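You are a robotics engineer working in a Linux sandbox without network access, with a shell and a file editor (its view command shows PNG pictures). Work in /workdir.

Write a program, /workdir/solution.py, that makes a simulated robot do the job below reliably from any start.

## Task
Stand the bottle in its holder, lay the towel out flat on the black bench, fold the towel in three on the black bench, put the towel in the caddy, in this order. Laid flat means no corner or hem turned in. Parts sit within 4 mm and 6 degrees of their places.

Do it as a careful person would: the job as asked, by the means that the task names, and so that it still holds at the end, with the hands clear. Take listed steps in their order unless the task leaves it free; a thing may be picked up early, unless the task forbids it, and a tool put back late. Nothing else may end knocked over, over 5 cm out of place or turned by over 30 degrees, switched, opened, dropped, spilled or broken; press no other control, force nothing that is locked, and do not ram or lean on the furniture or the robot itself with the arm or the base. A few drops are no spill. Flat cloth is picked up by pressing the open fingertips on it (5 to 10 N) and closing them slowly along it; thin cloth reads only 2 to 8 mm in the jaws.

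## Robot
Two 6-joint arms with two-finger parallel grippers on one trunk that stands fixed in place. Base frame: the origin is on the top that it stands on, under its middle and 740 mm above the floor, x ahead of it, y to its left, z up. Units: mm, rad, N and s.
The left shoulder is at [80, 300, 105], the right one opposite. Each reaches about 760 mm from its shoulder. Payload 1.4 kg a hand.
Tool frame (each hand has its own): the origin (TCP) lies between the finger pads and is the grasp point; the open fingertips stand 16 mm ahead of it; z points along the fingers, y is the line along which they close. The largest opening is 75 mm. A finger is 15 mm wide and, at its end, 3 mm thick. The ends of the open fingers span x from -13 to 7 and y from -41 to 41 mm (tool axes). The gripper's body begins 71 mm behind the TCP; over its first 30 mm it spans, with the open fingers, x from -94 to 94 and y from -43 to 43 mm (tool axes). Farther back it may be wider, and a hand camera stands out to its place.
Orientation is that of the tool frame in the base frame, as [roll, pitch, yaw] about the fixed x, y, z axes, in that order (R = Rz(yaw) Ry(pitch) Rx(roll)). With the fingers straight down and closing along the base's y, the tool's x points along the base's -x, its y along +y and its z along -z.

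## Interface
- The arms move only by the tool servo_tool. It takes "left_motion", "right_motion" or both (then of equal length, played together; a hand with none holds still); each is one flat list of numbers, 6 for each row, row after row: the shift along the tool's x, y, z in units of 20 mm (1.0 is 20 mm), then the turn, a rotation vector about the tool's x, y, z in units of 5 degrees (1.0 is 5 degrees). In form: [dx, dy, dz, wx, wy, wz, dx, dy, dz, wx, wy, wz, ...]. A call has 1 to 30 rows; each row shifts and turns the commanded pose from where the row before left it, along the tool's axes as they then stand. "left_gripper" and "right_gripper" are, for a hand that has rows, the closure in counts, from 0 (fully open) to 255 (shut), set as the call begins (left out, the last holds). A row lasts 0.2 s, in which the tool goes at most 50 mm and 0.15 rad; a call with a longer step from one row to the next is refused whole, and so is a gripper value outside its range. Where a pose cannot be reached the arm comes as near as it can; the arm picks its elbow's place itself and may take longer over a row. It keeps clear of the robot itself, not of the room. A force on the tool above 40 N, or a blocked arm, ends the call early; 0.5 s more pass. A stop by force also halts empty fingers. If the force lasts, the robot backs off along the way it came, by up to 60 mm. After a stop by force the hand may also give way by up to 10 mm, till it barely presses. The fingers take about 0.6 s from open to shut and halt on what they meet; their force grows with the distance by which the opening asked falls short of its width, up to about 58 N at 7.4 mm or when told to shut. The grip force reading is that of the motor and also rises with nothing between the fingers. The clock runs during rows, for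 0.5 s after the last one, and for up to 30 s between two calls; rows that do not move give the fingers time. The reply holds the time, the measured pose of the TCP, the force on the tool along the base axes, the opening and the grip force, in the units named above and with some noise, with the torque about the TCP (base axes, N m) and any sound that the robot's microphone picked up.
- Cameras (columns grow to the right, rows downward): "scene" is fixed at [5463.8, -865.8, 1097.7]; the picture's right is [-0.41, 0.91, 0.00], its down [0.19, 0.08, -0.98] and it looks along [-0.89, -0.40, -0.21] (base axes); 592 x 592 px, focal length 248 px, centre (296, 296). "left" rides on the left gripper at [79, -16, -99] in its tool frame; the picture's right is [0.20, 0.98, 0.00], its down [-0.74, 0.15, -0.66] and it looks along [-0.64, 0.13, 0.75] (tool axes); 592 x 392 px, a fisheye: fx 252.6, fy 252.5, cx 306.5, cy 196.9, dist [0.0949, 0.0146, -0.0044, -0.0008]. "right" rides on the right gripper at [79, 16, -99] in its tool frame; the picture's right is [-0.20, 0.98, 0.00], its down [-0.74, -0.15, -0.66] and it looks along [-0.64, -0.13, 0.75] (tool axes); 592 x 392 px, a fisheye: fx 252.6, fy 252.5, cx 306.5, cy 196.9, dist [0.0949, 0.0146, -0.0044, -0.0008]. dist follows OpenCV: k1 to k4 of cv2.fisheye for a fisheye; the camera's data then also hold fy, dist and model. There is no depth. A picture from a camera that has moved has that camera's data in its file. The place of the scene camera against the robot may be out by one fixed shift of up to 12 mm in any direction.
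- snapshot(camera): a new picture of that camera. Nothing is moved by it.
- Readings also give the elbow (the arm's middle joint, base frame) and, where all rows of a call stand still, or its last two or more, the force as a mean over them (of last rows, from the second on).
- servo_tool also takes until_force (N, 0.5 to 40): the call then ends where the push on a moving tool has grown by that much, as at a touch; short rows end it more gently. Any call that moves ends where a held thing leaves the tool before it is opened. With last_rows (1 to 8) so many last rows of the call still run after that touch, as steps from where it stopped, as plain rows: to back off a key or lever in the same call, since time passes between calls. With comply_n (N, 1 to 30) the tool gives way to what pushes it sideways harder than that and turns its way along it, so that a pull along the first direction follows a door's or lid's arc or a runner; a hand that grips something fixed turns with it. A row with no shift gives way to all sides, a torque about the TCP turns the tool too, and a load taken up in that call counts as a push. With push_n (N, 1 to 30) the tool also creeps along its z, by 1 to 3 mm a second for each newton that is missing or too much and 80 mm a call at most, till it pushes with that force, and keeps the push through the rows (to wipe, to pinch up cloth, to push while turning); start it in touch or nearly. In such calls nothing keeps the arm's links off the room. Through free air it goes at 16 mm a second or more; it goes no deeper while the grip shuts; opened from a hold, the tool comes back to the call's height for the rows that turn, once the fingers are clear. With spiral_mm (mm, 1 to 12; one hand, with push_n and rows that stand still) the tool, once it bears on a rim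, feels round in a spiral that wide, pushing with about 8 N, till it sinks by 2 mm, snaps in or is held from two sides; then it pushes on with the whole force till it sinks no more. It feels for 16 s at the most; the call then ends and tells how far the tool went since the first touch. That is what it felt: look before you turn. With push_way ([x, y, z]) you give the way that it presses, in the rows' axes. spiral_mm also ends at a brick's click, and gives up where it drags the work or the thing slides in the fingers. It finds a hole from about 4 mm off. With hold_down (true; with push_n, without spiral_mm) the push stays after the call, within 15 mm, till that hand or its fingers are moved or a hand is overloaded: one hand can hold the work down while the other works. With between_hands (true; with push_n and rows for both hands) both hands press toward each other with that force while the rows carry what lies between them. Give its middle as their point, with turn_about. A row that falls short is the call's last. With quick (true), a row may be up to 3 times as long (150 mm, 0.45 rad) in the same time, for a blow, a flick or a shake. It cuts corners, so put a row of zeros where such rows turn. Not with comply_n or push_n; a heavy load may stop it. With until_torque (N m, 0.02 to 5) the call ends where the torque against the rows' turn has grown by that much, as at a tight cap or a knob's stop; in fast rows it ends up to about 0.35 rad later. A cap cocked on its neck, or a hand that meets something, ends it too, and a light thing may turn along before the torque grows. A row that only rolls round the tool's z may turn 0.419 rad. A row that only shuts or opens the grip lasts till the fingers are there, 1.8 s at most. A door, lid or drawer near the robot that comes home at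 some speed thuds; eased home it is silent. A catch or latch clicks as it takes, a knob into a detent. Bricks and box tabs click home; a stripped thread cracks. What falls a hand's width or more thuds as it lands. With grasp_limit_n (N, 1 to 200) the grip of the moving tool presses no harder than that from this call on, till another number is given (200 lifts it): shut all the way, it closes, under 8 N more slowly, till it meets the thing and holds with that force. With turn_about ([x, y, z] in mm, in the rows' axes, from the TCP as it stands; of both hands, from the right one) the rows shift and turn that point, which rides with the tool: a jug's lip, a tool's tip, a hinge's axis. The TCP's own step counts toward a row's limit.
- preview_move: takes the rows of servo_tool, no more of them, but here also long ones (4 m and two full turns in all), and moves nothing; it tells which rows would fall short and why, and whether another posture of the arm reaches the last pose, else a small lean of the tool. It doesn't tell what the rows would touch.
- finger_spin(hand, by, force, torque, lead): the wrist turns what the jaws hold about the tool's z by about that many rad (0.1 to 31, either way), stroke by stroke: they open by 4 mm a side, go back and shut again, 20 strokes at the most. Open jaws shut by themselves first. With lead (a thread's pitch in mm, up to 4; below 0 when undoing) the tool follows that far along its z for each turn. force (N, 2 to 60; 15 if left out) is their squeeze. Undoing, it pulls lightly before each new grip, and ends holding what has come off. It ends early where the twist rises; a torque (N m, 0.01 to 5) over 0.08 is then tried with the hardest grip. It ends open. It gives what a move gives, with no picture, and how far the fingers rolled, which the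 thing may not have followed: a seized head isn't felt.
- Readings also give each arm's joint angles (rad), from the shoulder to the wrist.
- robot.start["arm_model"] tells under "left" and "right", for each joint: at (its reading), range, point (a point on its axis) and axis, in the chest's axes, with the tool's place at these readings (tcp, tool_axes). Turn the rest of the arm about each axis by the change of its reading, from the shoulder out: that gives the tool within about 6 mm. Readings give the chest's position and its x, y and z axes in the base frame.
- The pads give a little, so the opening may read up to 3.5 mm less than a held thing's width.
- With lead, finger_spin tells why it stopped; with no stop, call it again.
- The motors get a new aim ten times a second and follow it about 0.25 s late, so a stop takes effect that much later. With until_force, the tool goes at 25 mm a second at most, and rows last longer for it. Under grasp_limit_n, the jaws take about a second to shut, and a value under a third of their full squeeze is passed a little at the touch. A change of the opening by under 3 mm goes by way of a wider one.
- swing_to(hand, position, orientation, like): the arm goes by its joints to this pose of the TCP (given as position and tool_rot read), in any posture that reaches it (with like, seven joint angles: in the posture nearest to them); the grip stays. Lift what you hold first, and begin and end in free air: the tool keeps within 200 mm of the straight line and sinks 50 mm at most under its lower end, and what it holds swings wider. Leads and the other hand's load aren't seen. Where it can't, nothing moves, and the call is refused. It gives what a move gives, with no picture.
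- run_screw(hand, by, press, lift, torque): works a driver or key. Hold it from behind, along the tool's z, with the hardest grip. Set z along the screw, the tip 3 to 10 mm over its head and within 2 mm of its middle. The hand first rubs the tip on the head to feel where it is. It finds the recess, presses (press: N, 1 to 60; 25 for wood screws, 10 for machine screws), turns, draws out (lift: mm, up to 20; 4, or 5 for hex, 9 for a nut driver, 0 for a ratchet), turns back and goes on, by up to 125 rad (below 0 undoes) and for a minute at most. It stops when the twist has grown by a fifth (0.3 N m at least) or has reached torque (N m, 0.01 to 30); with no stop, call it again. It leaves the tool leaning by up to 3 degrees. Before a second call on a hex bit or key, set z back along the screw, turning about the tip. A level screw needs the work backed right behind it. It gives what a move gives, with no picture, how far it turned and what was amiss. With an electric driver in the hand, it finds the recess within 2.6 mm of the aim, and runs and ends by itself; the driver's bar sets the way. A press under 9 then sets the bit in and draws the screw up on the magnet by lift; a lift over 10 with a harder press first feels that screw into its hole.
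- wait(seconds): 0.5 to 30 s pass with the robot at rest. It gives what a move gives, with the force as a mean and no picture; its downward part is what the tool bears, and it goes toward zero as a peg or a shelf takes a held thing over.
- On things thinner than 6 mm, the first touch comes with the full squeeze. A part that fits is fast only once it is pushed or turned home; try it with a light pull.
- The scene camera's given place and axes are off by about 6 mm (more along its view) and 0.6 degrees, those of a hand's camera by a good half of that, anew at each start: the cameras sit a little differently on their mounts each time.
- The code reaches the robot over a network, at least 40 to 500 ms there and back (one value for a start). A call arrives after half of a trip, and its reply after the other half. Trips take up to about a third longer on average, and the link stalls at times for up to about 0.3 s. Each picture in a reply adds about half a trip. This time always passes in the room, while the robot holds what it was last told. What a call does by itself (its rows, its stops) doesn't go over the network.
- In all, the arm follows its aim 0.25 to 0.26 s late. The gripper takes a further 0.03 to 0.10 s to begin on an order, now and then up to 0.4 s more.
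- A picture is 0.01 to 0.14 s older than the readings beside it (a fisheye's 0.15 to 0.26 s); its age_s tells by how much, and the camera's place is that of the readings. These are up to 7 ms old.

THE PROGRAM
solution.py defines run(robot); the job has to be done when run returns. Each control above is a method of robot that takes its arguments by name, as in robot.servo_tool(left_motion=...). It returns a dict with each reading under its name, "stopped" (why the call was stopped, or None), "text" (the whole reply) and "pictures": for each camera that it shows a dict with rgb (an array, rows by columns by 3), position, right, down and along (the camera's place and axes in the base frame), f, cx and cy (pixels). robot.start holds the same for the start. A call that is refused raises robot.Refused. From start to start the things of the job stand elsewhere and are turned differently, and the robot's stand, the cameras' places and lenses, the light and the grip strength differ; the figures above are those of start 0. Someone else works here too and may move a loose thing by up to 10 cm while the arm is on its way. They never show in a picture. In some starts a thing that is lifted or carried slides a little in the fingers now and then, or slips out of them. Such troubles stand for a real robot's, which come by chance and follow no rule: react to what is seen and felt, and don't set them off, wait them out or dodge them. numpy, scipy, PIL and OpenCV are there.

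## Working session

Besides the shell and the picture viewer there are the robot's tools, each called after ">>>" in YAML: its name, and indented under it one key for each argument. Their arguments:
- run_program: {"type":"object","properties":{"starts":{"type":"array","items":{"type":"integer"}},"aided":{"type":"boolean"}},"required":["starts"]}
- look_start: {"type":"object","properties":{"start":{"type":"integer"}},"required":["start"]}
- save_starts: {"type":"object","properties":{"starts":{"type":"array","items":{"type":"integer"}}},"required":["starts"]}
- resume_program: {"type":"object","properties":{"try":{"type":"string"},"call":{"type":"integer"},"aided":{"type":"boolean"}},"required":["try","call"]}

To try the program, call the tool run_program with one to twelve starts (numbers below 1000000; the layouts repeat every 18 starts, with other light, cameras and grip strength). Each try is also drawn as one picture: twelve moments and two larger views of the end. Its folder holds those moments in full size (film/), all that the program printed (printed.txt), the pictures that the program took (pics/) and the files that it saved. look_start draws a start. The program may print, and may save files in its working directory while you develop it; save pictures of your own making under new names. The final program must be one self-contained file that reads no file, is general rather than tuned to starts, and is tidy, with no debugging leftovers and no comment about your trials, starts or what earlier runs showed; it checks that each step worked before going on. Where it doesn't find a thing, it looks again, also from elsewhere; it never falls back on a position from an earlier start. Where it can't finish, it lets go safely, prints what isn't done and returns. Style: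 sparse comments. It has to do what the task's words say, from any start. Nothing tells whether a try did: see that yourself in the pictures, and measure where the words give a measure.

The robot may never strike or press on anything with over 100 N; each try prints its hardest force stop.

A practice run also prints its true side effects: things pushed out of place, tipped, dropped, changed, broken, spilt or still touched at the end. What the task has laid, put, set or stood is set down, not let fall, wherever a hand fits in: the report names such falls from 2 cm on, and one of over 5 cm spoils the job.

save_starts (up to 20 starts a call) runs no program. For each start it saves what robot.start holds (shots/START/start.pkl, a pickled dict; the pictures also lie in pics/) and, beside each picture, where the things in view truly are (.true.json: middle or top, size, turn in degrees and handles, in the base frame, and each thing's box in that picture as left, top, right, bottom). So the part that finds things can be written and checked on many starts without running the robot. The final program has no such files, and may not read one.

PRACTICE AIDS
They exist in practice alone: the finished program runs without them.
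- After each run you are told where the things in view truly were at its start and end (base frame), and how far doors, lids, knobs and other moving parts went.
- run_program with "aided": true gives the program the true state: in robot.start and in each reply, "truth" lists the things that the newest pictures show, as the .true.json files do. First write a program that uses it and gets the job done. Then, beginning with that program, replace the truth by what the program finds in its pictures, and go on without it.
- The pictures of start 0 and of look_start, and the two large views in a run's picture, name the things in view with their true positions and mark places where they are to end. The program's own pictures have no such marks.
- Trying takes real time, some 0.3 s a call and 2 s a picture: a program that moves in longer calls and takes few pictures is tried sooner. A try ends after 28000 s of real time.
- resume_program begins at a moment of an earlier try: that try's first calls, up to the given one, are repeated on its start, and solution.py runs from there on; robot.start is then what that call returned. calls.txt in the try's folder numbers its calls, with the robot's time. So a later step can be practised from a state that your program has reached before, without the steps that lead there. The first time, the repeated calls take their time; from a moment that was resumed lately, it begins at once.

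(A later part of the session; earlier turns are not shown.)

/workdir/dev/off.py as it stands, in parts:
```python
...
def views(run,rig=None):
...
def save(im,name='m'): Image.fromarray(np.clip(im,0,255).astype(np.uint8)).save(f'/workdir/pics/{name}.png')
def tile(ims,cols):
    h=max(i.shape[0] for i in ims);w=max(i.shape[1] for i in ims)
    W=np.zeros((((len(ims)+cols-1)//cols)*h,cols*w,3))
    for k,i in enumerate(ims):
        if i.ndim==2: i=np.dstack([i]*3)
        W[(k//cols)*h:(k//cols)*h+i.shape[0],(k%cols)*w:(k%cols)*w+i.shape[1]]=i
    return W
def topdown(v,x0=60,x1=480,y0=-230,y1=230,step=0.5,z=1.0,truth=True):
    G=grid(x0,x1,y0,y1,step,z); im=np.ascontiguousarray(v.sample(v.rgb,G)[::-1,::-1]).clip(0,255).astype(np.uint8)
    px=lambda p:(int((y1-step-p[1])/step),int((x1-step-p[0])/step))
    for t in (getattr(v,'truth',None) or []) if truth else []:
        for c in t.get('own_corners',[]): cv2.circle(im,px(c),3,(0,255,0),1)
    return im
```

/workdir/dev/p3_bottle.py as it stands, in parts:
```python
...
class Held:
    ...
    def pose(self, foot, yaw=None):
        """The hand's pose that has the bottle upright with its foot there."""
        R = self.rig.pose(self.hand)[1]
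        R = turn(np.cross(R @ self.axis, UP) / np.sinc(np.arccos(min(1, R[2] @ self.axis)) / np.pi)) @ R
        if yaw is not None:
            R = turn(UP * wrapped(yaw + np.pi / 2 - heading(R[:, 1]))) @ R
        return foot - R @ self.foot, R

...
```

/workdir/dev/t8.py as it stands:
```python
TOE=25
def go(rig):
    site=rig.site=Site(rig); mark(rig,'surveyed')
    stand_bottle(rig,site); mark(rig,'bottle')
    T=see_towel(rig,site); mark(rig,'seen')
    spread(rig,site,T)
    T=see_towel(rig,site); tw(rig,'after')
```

```bash
cd /workdir/dev; cat > nt.sh <<'E'
# nt.sh RUN "starts" pattern
for s in $2; do echo "== $s"; grep -E "$3" /workdir/runs/$1_start$s/notes.txt | sed 's/array//g; s/np.float64//g; s/  */ /g' | cut -c1-${4:-200}; done
E
sh nt.sh 033 "0 1 3 6 7 8 9 10" "hem|corner |pinched|stretch|short|stopped\]" 150; cat > s1.py <<'E'
from off import *
ims=[]
for s in (1,2,3,5,8,9,10):
    v=views(f'033_start{s}')[-1]; T=[t for t in v.truth if t['name']=='towel'][0]; c=T['centre']
    im=topdown(v,c[0]-180,c[0]+140,c[1]-180,c[1]+180,0.9); tip=v.arm.pose(v.q)[0]
    cv2.circle(im,(int((c[1]+180-tip[1])/0.9),int((c[0]+140-tip[0])/0.9)),4,(255,255,0),1)
    ims.append(np.clip(im*1.3,0,255))
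for s in (0,6,7):
    v=views(f'033_start{s}')[-1]; ims.append(np.clip(1.3*topdown(v,90,470,-210,210,1.07),0,255))
save(tile(ims,4))
E
python3 s1.py
```

```text
== 0
#49 t=79.5 hem {'left': (([269.1, 52.5]), ([-0.7, 0.7])), 'right': (([ 296.6, -133.2]), ([-0.4, -0.9]))} left
#51 t=85.6 corner left [269.1 52.5] [264.1 44.4]
#54 t=91.3 pinched [1.9]
#58 t=99.6 corner right [ 296.6 -133.2] [ 262.8 -109.6]
#61 t=105.4 pinched [2.1]
#64 t=109.5 stretch 126 103.2 [ 1.5 -7.1 0.3] [ 2.6 5.9 -0.1]
== 1
#70 t=104.7 hem {'left': (([175.4, 18.7]), ([-0.8, 0.7])), 'right': (([ 194.9, -148.7]), ([-0.5, -0.9]))} left
#72 t=110.6 corner left [175.4 18.7] [175.5 13.2]
#75 t=116.6 pinched [2.2]
 take_hem(rig, site, towel)
 File "solution.py", line 1224, in take_hem
 raise Trouble("the towel's corner is not where it was")
<run_path>.Trouble: the towel's corner is not where it was
== 3
#72 t=121.0 hem {'left': (([198.8, 58.9]), ([-0.7, 0.7])), 'right': (([ 179.2, -103.5]), ([-0.7, -0.7]))} left
#74 t=127.2 corner left [198.8 58.9] [197.9 52. ]
#77 t=133.7 pinched [2.3]
 take_hem(rig, site, towel)
 File "solution.py", line 1224, in take_hem
 raise Trouble("the towel's corner is not where it was")
<run_path>.Trouble: the towel's corner is not where it was
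== 6
#53 t=90.3 [stopped] stopped in row 4 (left hand): the held thing left the tool; the commanded pose is now the measured one
#89 t=156.0 hem {'left': (([ 233.9, -112.4]), ([-0.7, 0.7])), 'right': (([ 285.7, -232.2]), ([-0.8, -0.6]))} left
#91 t=163.6 corner left [ 233.9 -112.4] [ 240.6 -103.6]
#94 t=170.1 pinched [1.7]
#98 t=178.6 corner right [ 285.7 -232.2] [ 272.6 -254.8]
#101 t=185.4 pinched [2.4]
#104 t=190.9 stretch 126 122.4 [ 3.4 -3.7 0.9] [2.2 1.9 1. ]
#105 t=192.4 stretch 138 125.8 [ 2.3 -3.9 0.9] [2. 6.5 1.6]
== 7
#67 t=120.6 hem {'left': (([148. , 82.5]), ([-0.3, 1. ])), 'right': (([ 111.9, -116. ]), ([-0.6, -0.8]))} left
#69 t=125.2 corner left [148. 82.5] [152.9 82.7]
#72 t=131.6 pinched [1.6]
#77 t=142.4 corner right [ 111.9 -116. ] [ 108.6 -114.6]
#80 t=148.9 pinched [2.0]
#83 t=156.6 stretch 126 121.6 [ 1.6 -1.7 0.9] [1.3 3.7 0. ]
#84 t=158.1 stretch 138 124.7 [ 2.4 -5.6 1.1] [0.7 5. 0.6]
== 8
#71 t=127.0 hem {'left': (([ 94.8, 123.3]), ([-0.8, 0.6])), 'right': (([118.1, -50.3]), ([-0.3, -1. ]))} right
#73 t=132.0 corner right [118.1 -50.3] [118.9 -51.6]
#76 t=138.7 pinched [2.4]
#80 t=147.3 corner left [ 94.8 123.3] [81.2 85.1]
#81 t=147.3 [short] left hand out of reach, approached as far as the arm can: row 4 (row 4: the arm would meet the robot's body; short by 14.0 mm and 
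 take_hem(rig, site, towel)
 File "solution.py", line 1224, in take_hem
== 9
#69 t=126.2 hem {'left': (([218., 7.]), ([-0.5, 0.9])), 'right': (([ 186.3, -168.2]), ([-0.7, -0.7]))} left
#71 t=133.5 corner left [218. 7.] [215.8 0.3]
#74 t=140.5 pinched [2.4]
 take_hem(rig, site, towel)
 File "solution.py", line 1224, in take_hem
 raise Trouble("the towel's corner is not where it was")
<run_path>.Trouble: the towel's corner is not where it was
== 10
#46 t=91.9 hem {'left': (([160. , 124.2]), ([-0.6, 0.8])), 'right': (([161. , -56.8]), ([-0.6, -0.8]))} right
#49 t=100.8 corner right [161. -56.8] [160. -57.7]
#52 t=107.7 pinched [2.1]
 take_hem(rig, site, towel)
 File "solution.py", line 1224, in take_hem
 raise Trouble("the towel's corner is not where it was")
<run_path>.Trouble: the towel's corner is not where it was
```

View /workdir/pics/m.png

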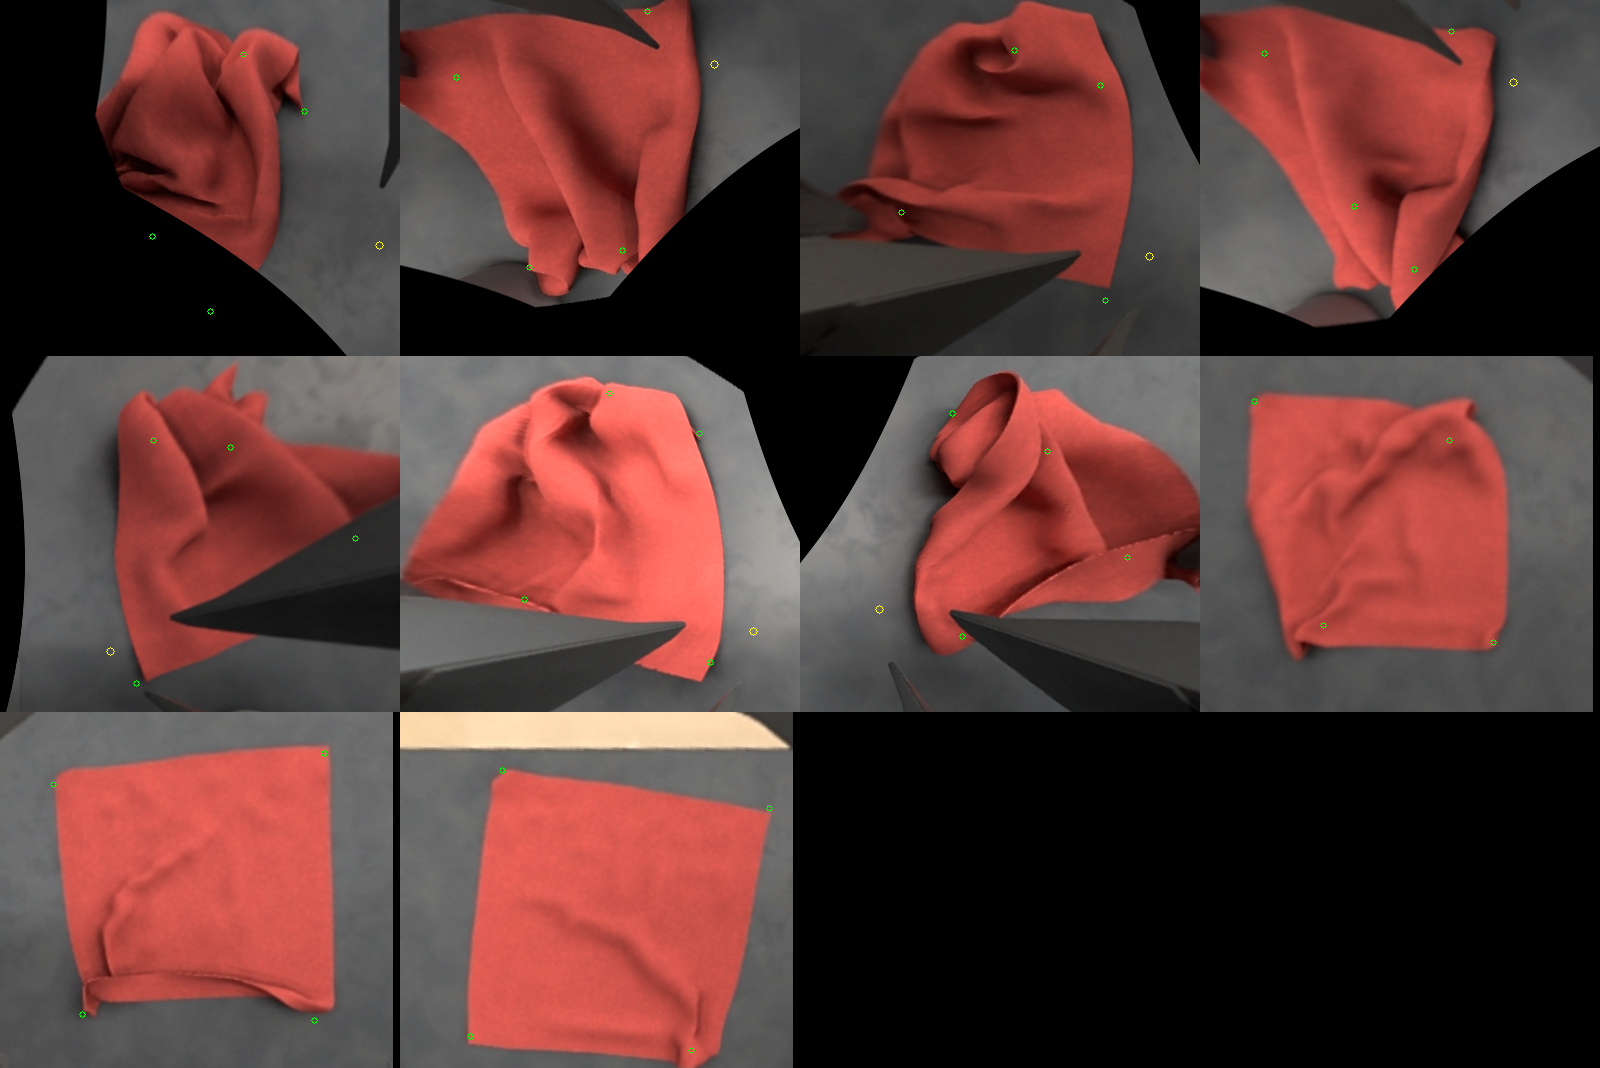

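```bash
cd /workdir/dev; ls -la; wc -l p*.py t8.py devlib.py exp.py off.py; cat p1_core.py
```

```text
total 320412
drwxr-xr-x 2 agent agent      4096 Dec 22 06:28 .
drwxr-xr-x 8 agent agent      4096 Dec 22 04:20 ..
-rw-r--r-- 1 agent agent      2125 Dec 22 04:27 ana.py
-rw-r--r-- 1 agent agent      1697 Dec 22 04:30 ana2.py
-rw-r--r-- 1 agent agent      1702 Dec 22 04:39 ana3.py
-rw-r--r-- 1 agent agent      1144 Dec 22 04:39 ana4.py
-rw-r--r-- 1 agent agent      2087 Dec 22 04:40 ana5.py
-rw-r--r-- 1 agent agent      4748 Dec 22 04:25 ba.py
-rw-r--r-- 1 agent agent 112847719 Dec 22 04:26 ba_005_start0.pkl
-rw-r--r-- 1 agent agent 112852576 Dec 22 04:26 ba_005_start4.pkl
-rw-r--r-- 1 agent agent      1559 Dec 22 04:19 cam.py
-rw-r--r-- 1 agent agent      1200 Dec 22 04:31 chk.py
-rw-r--r-- 1 agent agent      1123 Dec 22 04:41 cv.py
-rw-r--r-- 1 agent agent      3136 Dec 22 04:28 design.py
-rw-r--r-- 1 agent agent      3128 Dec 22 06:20 devlib.py
-rw-r--r-- 1 agent agent      3663 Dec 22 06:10 exp.py
-rw-r--r-- 1 agent agent      1328 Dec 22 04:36 geo.py
-rw-r--r-- 1 agent agent      1403 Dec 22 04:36 geo2.py
-rw-r--r-- 1 agent agent       833 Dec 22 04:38 geo3.py
-rw-r--r-- 1 agent agent      1933 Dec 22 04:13 kin.py
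-rw-r--r-- 1 agent agent       166 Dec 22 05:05 last.sh
-rw-r--r-- 1 agent agent       109 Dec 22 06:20 mk.sh
-rw-r--r-- 1 agent agent       687 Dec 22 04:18 mont.py
-rw-r--r-- 1 agent agent      2406 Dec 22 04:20 mot.py
-rw-r--r-- 1 agent agent       180 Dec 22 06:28 nt.sh
-rw-r--r-- 1 agent agent      1821 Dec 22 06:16 off.py
-rw-r--r-- 1 agent agent     23225 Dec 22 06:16 p1_core.py
-rw-r--r-- 1 agent agent     10288 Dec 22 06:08 p2_sight.py
-rw-r--r-- 1 agent agent      4201 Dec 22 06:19 p2_towel.py
-rw-r--r-- 1 agent agent     11220 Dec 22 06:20 p3_bottle.py
-rw-r--r-- 1 agent agent      6413 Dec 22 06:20 p4_cloth.py
-rw-r--r-- 1 agent agent       493 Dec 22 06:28 s1.py
-rw-r--r-- 1 agent agent       757 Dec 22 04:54 stiff.py
-rw-r--r-- 1 agent agent      1347 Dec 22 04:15 t1.py
-rw-r--r-- 1 agent agent       872 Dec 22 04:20 t2.py
-rw-r--r-- 1 agent agent      1126 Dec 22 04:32 t3.py
-rw-r--r-- 1 agent agent       226 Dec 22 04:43 t4.py
-rw-r--r-- 1 agent agent       743 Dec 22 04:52 t5.py
-rw-r--r-- 1 agent agent       825 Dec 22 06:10 t6.py
-rw-r--r-- 1 agent agent      1713 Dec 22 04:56 t7.py
-rw-r--r-- 1 agent agent       227 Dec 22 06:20 t8.py
-rw-r--r-- 1 agent agent       283 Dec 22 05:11 td.py
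-rw-r--r-- 1 agent agent  51088773 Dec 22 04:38 v005_0.pkl
-rw-r--r-- 1 agent agent  51088773 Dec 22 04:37 v005_4.pkl
-rw-r--r-- 1 agent agent      1726 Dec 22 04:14 view_search.py
-rw-r--r-- 1 agent agent       466 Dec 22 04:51 ws.py
  525 p1_core.py
  220 p2_sight.py
   79 p2_towel.py
  281 p3_bottle.py
  141 p4_cloth.py
    7 t8.py
   63 devlib.py
   68 exp.py
   33 off.py
 1417 total
import cv2
import numpy as np
from scipy.ndimage import gaussian_filter1d, maximum_filter1d

HANDS = ("left", "right")
SIDE = {"left": 1.0, "right": -1.0}
JOINTS = [0, 1, 3, 4, 5, 6]
DEG = np.pi / 180
UP = np.array([0.0, 0.0, 1.0])
TIP = np.array([0.0, 0.0, 16.0])
OPENING = 75.0
MAST_RADIUS = 50.0
ROW = np.repeat([20.0, 5 * DEG], 3)


class Trouble(Exception):
    """A step cannot be done."""


# ---------------------------------------------------------------- geometry

def turn(vector):
    return cv2.Rodrigues(np.asarray(vector, float))[0]


def turn_of(matrix):
    return cv2.Rodrigues(matrix)[0].ravel()


def squared(matrix):
    u, _, vt = np.linalg.svd(np.asarray(matrix, float))
    return u @ vt


def norm(v):
    return np.linalg.norm(v, axis=-1)


def unit(v):
    return v / (norm(v)[..., None] + 1e-12)


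def at(xy, z):
    return np.array([xy[0], xy[1], z], float)


def heading(v):
    return np.arctan2(v[1], v[0])


def way(angle):
    return np.array([np.cos(angle), np.sin(angle)])


def wrapped(angle, period=2 * np.pi):
    return (angle + period / 2) % period - period / 2


def facing(yaw, lean=0.0, bank=0.0):
    """Fingers down and closing across the heading yaw; lean swings their tips toward it."""
    return turn([0, 0, yaw]) @ turn([0, -lean, 0]) @ turn([bank, 0, 0]) @ np.diag([-1.0, 1.0, -1.0])


class Arm:
    """Kinematics of one arm. A pose is (fingertip point, tool axes)."""

    SAG = np.array([0, 0.08, 0.32, 0.15, 0, 0]) * DEG
    BULK = np.array([(0, side * y, z, r) for side in (-1, 1) for y, z, r in ((40, -5, 8), (48, -55, 20), (50, -100, 35))]
                    + [(79, 0, -115, 30)])  # balls round the open hand, from the fingertips in tool axes
    STIFFNESS = np.array([80, 80, 80, 10, 10, 10]) * 1000.0

    def __init__(self, start, hand):
        model, chest = start["arm_model"][hand], np.array(start["chest position"])
        self.zero = np.array(model["at"])[JOINTS]
        self.limits = np.array(model["range"])[JOINTS]
        self.points = np.array(model["point"])[JOINTS] + chest
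        self.axes = unit(np.array(model["axis"])[JOINTS])
        self.tool = squared(np.array(model["tool_axes"]).T)
        self.tip = np.array(model["tcp"]) + chest + self.tool @ TIP
        self.base = self.points[0, :2]
        picture = start["pictures"][hand]
        lens = squared(np.array([picture[k] for k in ("right", "down", "along")]).T)
        self.mount = self.tool.T @ (picture["position"] - self.tip), self.tool.T @ lens
        self.tint = np.ones(3, np.float32)  # gains that take the colour cast out of the camera
        self.errors = np.zeros(18)  # joint offsets; the camera's shift and turn; the base's shift and turn

    def chain(self, q, as_read=False):
        base = np.zeros(6) if as_read else self.errors[12:]
        R, points, axes = turn(base[3:]), [], []
        t = base[:3] + self.points[0] - R @ self.points[0]
        for point, axis, angle in zip(self.points, self.axes, q - self.zero):
            points.append(R @ point + t)
            axes.append(R @ axis)
            R = R @ turn(axis * angle)
            t = points[-1] - R @ point
        return R @ self.tip + t, R @ self.tool, np.array(points), np.array(axes)

    def pose(self, q):
        return self.chain(q)[:2]

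    def reported(self, read):
        """The TCP and tool axes that the robot reports at these joint readings."""
        tip, R = self.chain(read, as_read=True)[:2]
        return tip - R @ TIP, R

    def camera(self, q):
        tip, R = self.pose(q)
        return tip + R @ (self.mount[0] + self.errors[6:9]), R @ turn(self.errors[9:12]) @ self.mount[1]

    def error(self, q):
        """True joint angles less the read ones: offsets, and sag under the arm's weight."""
        _, R, P, A = self.chain(q)
        centres = np.vstack([(P[1:4] + P[2:5]) / 2, P[5], P[5] + R @ [10, 0, 40]])
        weights = np.triu(np.ones((6, 5)), -1) * [12.8, 9.8, 3.9, 3.9, 6.9]
        levers = (weights @ centres - weights.sum(1)[:, None] * P) / 1000
        return self.errors[:6] + self.SAG * (levers[:, 0] * A[:, 1] - levers[:, 1] * A[:, 0])

    def pushing(self, q, force):
        """The aim for the soft joints that makes the fingertips push with this force at q."""
        tip, _, P, A = self.chain(q)
        return q + np.cross(A, tip - P) @ force / self.STIFFNESS

    def mast_gap(self, q):
        tip, R, P, _ = self.chain(q)
        hand = norm((tip + self.BULK[:, :3] @ R.T)[:, :2]) - self.BULK[:, 3]
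        links = norm(np.vstack([np.linspace(P[2], P[3], 6), P[4:]])[:, :2]) - 40
        return min(hand.min(), links.min()) - MAST_RADIUS

    def solve(self, pose, seed=None, margin=0.04):
        """True joint angles for a pose, or None."""
        if seed is None:
            bearing = heading(pose[0][:2] - self.base) * self.axes[0, 2]
            seed = np.r_[bearing, 0.4, 1.6, 0.9, 1.57, 0]
        q = np.array(seed, float)
        low, high = (self.limits + self.error(q)[:, None] + [margin, -margin]).T
        for _ in range(40):
            tip, R, P, A = self.chain(q)
            miss = np.r_[pose[0] - tip, 200 * turn_of(pose[1] @ R.T)]
            if norm(miss) < 0.1:
                return q
            J = np.vstack([np.cross(A, tip - P).T, 200 * A.T])
            step = np.linalg.solve(J.T @ J + 30 * np.eye(6), J.T @ miss)
            q, last = np.clip(q + step / max(1, abs(step).max() / 0.5), low, high), q
            if norm(q - last) < 1e-4:
                break
        return None


# ---------------------------------------------------------------- pictures

class View:
    """One picture of a hand's fisheye camera, placed by the calibrated arm."""

    # The fingers and the body in the left camera, with a margin, as (shut, open); mirrored for the right one.
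    GRIPPER = np.array([[[(304, 143), (320, 150), (315, 325), (180, 320), (205, 265), (226, 242)],
                         [(236, 132), (252, 140), (226, 325), (140, 345), (104, 268), (120, 238)]],
                        [[(298, 160), (314, 145), (330, 156), (392, 262), (412, 325), (295, 325)],
                         [(356, 175), (376, 158), (392, 168), (470, 262), (492, 322), (343, 330)]],
                        [[(172, 312), (295, 305), (312, 292), (440, 325), (440, 400), (175, 400)],
                         [(140, 335), (295, 312), (312, 290), (492, 310), (448, 400), (175, 400)]]]) - [306.5, 196.9]

    def __init__(self, picture, hand, arm, read, width):
        self.raw, self.hand, self.arm, self.read = np.asarray(picture["rgb"]), hand, arm, read
        self.focal = np.array([picture["f"], picture["fy"]])
        self.centre = np.array([picture["cx"], picture["cy"]])
        self.dist = picture["dist"]
        self.play = np.zeros(6)
        free = np.zeros(self.raw.shape[:2], np.uint8)
        cv2.circle(free, tuple(int(c) for c in self.centre), int(1.21 * self.focal[0]), 1, -1)
        self.lens = free > 0
        for shut, wide in self.GRIPPER * [SIDE[hand], 1] * self.focal / 252.6 + self.centre:
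            cv2.fillPoly(free, [(shut + (wide - shut) * width / OPENING).astype(np.int32)], 0)
        self.free = free > 0
        self.place()

    @property
    def rgb(self):
        return self.raw * self.arm.tint

    def place(self):
        self.q = self.read + self.arm.error(self.read) + self.play
        self.eye, self.axes = self.arm.camera(self.q)

    def bent(self, angle):
        k, a = self.dist, np.minimum(angle, 1.5) ** 2
        return angle * (1 + a * (k[0] + a * (k[1] + a * (k[2] + a * k[3]))))

    def pixel(self, points):
        local = (np.asarray(points, float) - self.eye) @ self.axes
        angle = np.arctan2(norm(local[..., :2]), local[..., 2])
        return self.centre + self.focal * unit(local[..., :2]) * self.bent(angle)[..., None]

    def local_ray(self, pixels):
        m = (np.asarray(pixels, float) - self.centre) / self.focal
        table = np.linspace(0, 1.5, 600)
        angle = np.interp(norm(m), self.bent(table), table)[..., None]
        return np.concatenate([unit(m) * np.sin(angle), np.cos(angle)], -1)

    def ray(self, pixels):
        return self.local_ray(pixels) @ self.axes.T

    def ground(self, pixels, z=0.0):
        ray = self.ray(pixels)
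        return self.eye + ray * ((z - self.eye[2]) / np.minimum(ray[..., 2:], -1e-3))

    def sample(self, image, points):
        uv = self.pixel(points).astype(np.float32)
        flat = uv.reshape(-1, uv.shape[-2], 2)
        out = cv2.remap(np.asarray(image, np.float32), flat, None, cv2.INTER_LINEAR)
        return out.reshape(uv.shape[:-1] + image.shape[2:])


def grid(x0, x1, y0, y1, step, z=0.0):
    X, Y = np.meshgrid(np.arange(x0, x1, step), np.arange(y0, y1, step), indexing="ij")
    return np.stack([X, Y, np.full(X.shape, z)], -1).astype(float)


def blur(image, sigma):
    return cv2.GaussianBlur(np.asarray(image, np.float32), (0, 0), sigma)


def disc(radius):
    return cv2.getStructuringElement(cv2.MORPH_ELLIPSE, (2 * radius + 1, 2 * radius + 1))


def shrunk(mask, radius):
    return cv2.erode(mask.astype(np.uint8), disc(radius)) > 0


def grown(mask, radius):
    return cv2.dilate(mask.astype(np.uint8), disc(radius)) > 0


# ---------------------------------------------------------------- self-calibration

GRAIN = grid(-160, 680, -760, 760, 2.0)


def bench_grain(view):
    """The bench's faint mottling seen from above, and where it shows."""
    smooth = blur(view.rgb, 1.2) + 4
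    level = np.log(smooth.mean(2))
    slope = np.hypot(*np.gradient(level))
    plain = view.free & (smooth.max(2) < 1.42 * smooth.min(2)) & (smooth.mean(2) < 160) & (slope < 0.022)
    near = norm(GRAIN - view.eye) ** 2 < 1000 * view.eye[2]
    mask = ((view.sample(shrunk(plain, 2), GRAIN) > 0.99) & near).astype(np.float32)
    level = view.sample(np.log(view.rgb.mean(2) + 4), GRAIN) * mask
    grain = blur(level, 1) / (blur(mask, 1) + 1e-4) - blur(level, 5) / (blur(mask, 5) + 1e-4)
    grain = np.clip(grain, -0.04, 0.04) * mask
    return grain / (np.sqrt(blur(grain ** 2, 8) / (blur(mask, 8) + 1e-3)) + 0.002), mask


def match_grain(first, second, reach, half=20):
    """Pairs of bench points at which two views show the same patch."""
    (a, mask_a), (b, mask_b) = first, second
    shared = cv2.blur(mask_a * mask_b, (2 * half, 2 * half))
    edge, pairs = half + reach, []
    for x in range(edge, a.shape[0] - edge, half):
        for y in range(edge, a.shape[1] - edge, half):
            if shared[x, y] < 0.6:
                continue
            fit = cv2.matchTemplate(b[x - edge:x + edge, y - edge:y + edge],
                                    a[x - half:x + half, y - half:y + half], cv2.TM_CCORR_NORMED)
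            _, peak, _, (j, i) = cv2.minMaxLoc(fit)
            if peak > 0.5 and 0 < i < 2 * reach and 0 < j < 2 * reach:
                sides = np.array([[fit[i - 1, j], fit[i + 1, j]], [fit[i, j - 1], fit[i, j + 1]]])
                fine = (sides[:, 1] - sides[:, 0]) / (4 * peak - 2 * sides.sum(1) + 1e-9)
                pairs.append((GRAIN[x, y], GRAIN[x, y] + at(2 * (fine + [i - reach, j - reach]), 0)))
    return np.array(pairs).reshape(-1, 2, 3)


def cross_matrix(vectors):
    return np.cross(np.eye(3), vectors[..., None, :])


class Calibration:
    """Fits the arms' errors so that all views agree on the bench's mottling."""

    SPREAD = np.repeat([1.5 * DEG, 3.0, 0.4 * DEG, 4.0, 0.5 * DEG], [6, 3, 3, 3, 3])
    PLAY = 0.15 * DEG

    def __init__(self, views):
        self.views, self.values = list(views), np.zeros(36 + 6 * len(views))
        for reach in (36, 12, 4):
            self.grains, self.links = [], []
            for i in range(len(views)):
                self.link(i, reach)
            self.agreed = self.adjust(reach, 12)

    def add(self, view):
        self.views.append(view)
        self.values = np.r_[self.values, np.zeros(6)]
        self.link(len(self.views) - 1, 8)
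        self.adjust(4, 5)

    def link(self, i, reach):
        a = self.views[i]
        self.grains.append(bench_grain(a))
        for j, b in enumerate(self.views[:min(i, 20)]):
            pairs = match_grain(self.grains[i], self.grains[j], reach)
            if len(pairs) >= 3:
                self.links.append((i, j, unit(pairs[:, 0] - a.eye) @ a.axes, unit(pairs[:, 1] - b.eye) @ b.axes))

    def motion(self, i):
        """Which values move the camera of view i, and how."""
        view = self.views[i]
        _, R, P, A = view.arm.chain(view.q)
        joints = np.vstack([np.cross(A, view.eye - P).T, A.T])
        base = np.eye(6)
        base[:3, 3:] = -cross_matrix(view.eye - P[0])
        index = np.r_[18 * HANDS.index(view.hand) + np.arange(18), 36 + 6 * i + np.arange(6)]
        return index, np.hstack([joints, np.kron(np.eye(2), R), base, joints])

    def adjust(self, reach, rounds):
        spread = np.r_[self.SPREAD, self.SPREAD, np.full(len(self.values) - 36, self.PLAY)]
        for k in range(rounds):
            motions = [self.motion(i) for i in range(len(self.views))]
            H, slope, agreed = np.diag(spread ** -2.0), self.values / spread ** 2, 0
            tolerance = max(0.7, reach * 0.5 * 0.65 ** k) / 250
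            for i, j, rays_a, rays_b in self.links:
                a, b = self.views[i], self.views[j]
                rays = rays_a @ a.axes.T
                drops = -rays * (a.eye[2] / rays[:, 2:])
                slide = np.eye(3) - (rays / rays[:, 2:])[:, :, None] * UP
                seen = a.eye + drops - b.eye
                along = unit(seen)
                across = (np.eye(3) - along[:, :, None] * along[:, None]) / norm(seen)[:, None, None]
                by_a = across @ np.concatenate([slide, -slide @ cross_matrix(drops)], 2)
                by_b = np.concatenate([-across, cross_matrix(along)], 2)
                J = np.hstack([by_a.reshape(-1, 6) @ motions[i][1], by_b.reshape(-1, 6) @ motions[j][1]])
                index = np.r_[motions[i][0], motions[j][0]]
                miss = along - rays_b @ b.axes.T
                weight = np.repeat((tolerance / (tolerance ** 2 + norm(miss) ** 2)) ** 2, 3)
                np.add.at(H, np.ix_(index, index), J.T @ (J * weight[:, None]))
                np.add.at(slope, index, J.T @ (weight * miss.ravel()))
                agreed += np.sum(norm(miss) < 1 / 250)
            self.values = self.values - np.linalg.solve(H, slope)
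            for view, (index, _) in zip(self.views, motions):
                view.arm.errors, view.play = np.split(self.values[index], [18])
                view.place()
        return agreed


# ---------------------------------------------------------------- motion

def between(a, b, t):
    return a[0] + (b[0] - a[0]) * t, turn(turn_of(b[1] @ a[1].T) * t) @ a[1]


def steps_for(a, b, pace):
    shift = (b[0] - b[1] @ TIP) - (a[0] - a[1] @ TIP)
    return max(norm(shift) / pace, norm(b[0] - a[0]) / pace, norm(turn_of(b[1] @ a[1].T)) / 0.13)


class Rig:
    """Both arms, moved and read in calibrated coordinates."""

    def __init__(self, robot):
        self.robot, self.now = robot, robot.start
        self.arms = {hand: Arm(robot.start, hand) for hand in HANDS}
        self.sent = {hand: self.read(hand) for hand in HANDS}  # joint readings last asked for
        self.adrift = set(HANDS)  # hands whose commanded pose is only roughly known
        self.calibration = None

    def read(self, hand):
        return np.array(self.now[hand + "_joint angles"])[JOINTS]

    def joints(self, hand):
        return self.read(hand) + self.arms[hand].error(self.read(hand))

    def aim(self, hand):
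        return self.sent[hand] + self.arms[hand].error(self.sent[hand])

    def pose(self, hand):
        return self.arms[hand].pose(self.joints(hand))

    def width(self, hand):
        return self.now[hand + "_gripper_width"]

    def force(self, hand):
        return np.array(self.now[hand + "_ft_force"])

    def look(self, hand, learn=False):
        picture = self.robot.snapshot(camera=hand)["pictures"][hand]
        view = View(picture, hand, self.arms[hand], self.read(hand), self.width(hand))
        if learn:
            self.calibration.add(view)
        return view

    def send(self, rows, widths=None, **options):
        """Play rows of (shift in mm, turn in rad); tells why they stopped, if they did."""
        count = max([len(r) for r in rows.values()] + [1])
        hands = set(rows) | set(widths or ())
        for first in range(0, count, 30):
            call = dict(options)
            for hand in hands:
                block = np.zeros((min(30, count - first), 6))
                part = np.reshape(rows.get(hand, []), (-1, 6))[first:first + 30]
                block[:len(part)] = part / ROW
                call[hand + "_motion"] = block.ravel().tolist()
                if widths and hand in widths:
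                    call[hand + "_gripper"] = int(round(255 * np.clip(1 - widths[hand] / OPENING, 0, 1)))
            self.now = self.robot.servo_tool(**call)
            if self.now["stopped"] or "out of reach" in self.now["text"]:
                return self.now["stopped"] or "out of reach"
        return None

    def rows(self, hand, path):
        arm = self.arms[hand]
        poses = [arm.reported(read) for read in [self.sent[hand]] + [q - arm.error(q) for q in path]]
        return np.array([np.r_[Ra.T @ (b - a), turn_of(Ra.T @ Rb)] for (a, Ra), (b, Rb) in zip(poses, poses[1:])])

    def play(self, paths, widths=None, still=0, **options):
        """Follow lists of true joint angles."""
        rows = {}
        for hand, path in paths.items():
            rows[hand] = np.vstack([self.rows(hand, path), np.zeros((still, 6))])
            self.sent[hand] = path[-1] - self.arms[hand].error(path[-1])
        stopped = self.send(rows, widths, **options)
        if stopped:
            self.sent.update({hand: self.read(hand) for hand in paths})
            self.adrift |= set(paths)
            raise Trouble(f"a move was stopped ({stopped})")

    def grip(self, widths, rows=4, **options):
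        self.send({hand: np.zeros((rows, 6)) for hand in widths}, widths, **options)

    def clear(self, paths):
        """Whether the robot can follow these paths without coming too near itself."""
        rows, count = {}, min(30, max(map(len, paths.values())))
        for hand, path in paths.items():
            picks = np.linspace(len(path) - 1, 0, count).round().astype(int)[::-1]
            rows[hand + "_motion"] = (self.rows(hand, [path[k] for k in picks]) / ROW).ravel().tolist()
        return "every row is in reach" in self.robot.preview_move(**rows)["text"]

    def anchor(self, hands):
        """Rows are relative, so after a stop the commanded pose is set anew, in free air."""
        for hand in sorted(self.adrift & set(hands)):
            tcp, R = self.arms[hand].reported(self.read(hand))
            rpy = [np.arctan2(R[2, 1], R[2, 2]), -np.arcsin(R[2, 0]), np.arctan2(R[1, 0], R[0, 0])]
            read = self.read(hand)
            try:
                self.now = self.robot.swing_to(hand=hand, position=tcp.tolist(), orientation=[float(a) for a in rpy],
                                               like=np.insert(read, 2, 0).tolist())
            except self.robot.Refused:
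                continue
            self.sent[hand] = read
            self.adrift.discard(hand)

    def arcs(self, goals, pace=42):
        count = 1
        for hand, goal in goals.items():
            poses = [self.arms[hand].pose(q) for q in np.linspace(self.aim(hand), goal, 13)]
            count = max(count, int(12 * max(steps_for(a, b, pace) for a, b in zip(poses, poses[1:]))) + 1)
        return {hand: list(np.linspace(self.aim(hand), goal, count + 1)[1:]) for hand, goal in goals.items()}

    def swing(self, goals, widths=None, pace=42, still=0):
        """Go to true joint angles through free air, straight in joint space."""
        self.anchor(goals)
        if widths or any(abs(goal - self.aim(hand)).max() > 1e-3 for hand, goal in goals.items()):
            self.play(self.arcs(goals, pace), widths, still)

    def plan(self, routes, pace=30, starts=None):
        """Joint paths along straight lines through each hand's poses, or None if out of reach."""
        starts = starts or {hand: self.aim(hand) for hand in routes}
        chains = {hand: [self.arms[hand].pose(starts[hand])] + list(route) for hand, route in routes.items()}
        paths = {hand: [starts[hand]] for hand in routes}
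        for k in range(len(next(iter(routes.values())))):
            count = int(max(steps_for(c[k], c[k + 1], pace) for c in chains.values())) + 1
            for hand, chain in chains.items():
                for t in np.arange(1, count + 1) / count:
                    q = self.arms[hand].solve(between(chain[k], chain[k + 1], t), paths[hand][-1], 0.0)
                    if q is None:
                        return None
                    paths[hand].append(q)
        return {hand: path[1:] for hand, path in paths.items()}

    def lag(self, hand):
        """How far friction and load keep the joints behind their aim."""
        return np.clip(self.aim(hand) - self.joints(hand), -2 * DEG, 2 * DEG)

    def move(self, routes, pace=30, widths=None, still=0, exact=False, **options):
        """Follow straight lines; an exact move makes up for the present lag."""
        lags = {hand: self.lag(hand) * exact for hand in routes}
        paths = self.plan(routes, pace, {hand: self.aim(hand) - lags[hand] for hand in routes})
        if paths is None:
            raise Trouble("a place is out of reach")
        self.play({hand: [q + lags[hand] for q in path] for hand, path in paths.items()}, widths, still, **options)

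    def settle(self, poses, within=2.0):
        for _ in range(3):
            off = {hand: [pose] for hand, pose in poses.items() if norm(self.pose(hand)[0] - pose[0]) > within}
            if off:
                self.move(off, 15, still=1, exact=True)


OVER_MIDDLE = np.array([0.2, -0.2, 1.27, 1.43, 1.05, 1.62])
OVER_SIDE = np.array([-0.45, -0.15, 1.15, 1.43, 1.97, -1.95])
PARKED = np.array([0.1, -0.1, 1.45, 1.25, 1.57, 0.0])
ASIDE = np.array([-0.6, -0.1, 1.45, 1.25, 1.57, 0.0])
TOUR = [OVER_MIDDLE, np.array([-0.63, -0.72, 2.46, 1.33, 0.28, 1.17]), np.array([-0.01, 0.44, 1.46, 1.2, 0.17, 0.5]),
        np.array([0.9, -0.37, 1.85, 1.25, 1.61, -1.48]), OVER_SIDE]


def balance(rig):
    for hand, arm in rig.arms.items():
        bench = [view.sample(view.raw, GRAIN)[mask > 0][::20]
                 for view, (_, mask) in zip(rig.calibration.views, rig.calibration.grains) if view.hand == hand]
        colours = np.vstack(bench) + 1
        arm.tint = np.median(colours.mean(1, keepdims=True) / colours, 0)


def survey(rig):
    """Look from several postures, calibrate, and return the views."""
    rig.swing({hand: PARKED for hand in HANDS})
    views = []
    for goals in zip(TOUR, TOUR[::-1]):
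        rig.swing(dict(zip(HANDS, goals)), still=2)
        views += [rig.look(hand) for hand in HANDS]
    rig.swing({hand: PARKED for hand in HANDS})
    rig.calibration = Calibration(views)
    if rig.calibration.agreed < 60:
        raise Trouble("the cameras could not be calibrated on the bench")
    balance(rig)
    return views
```

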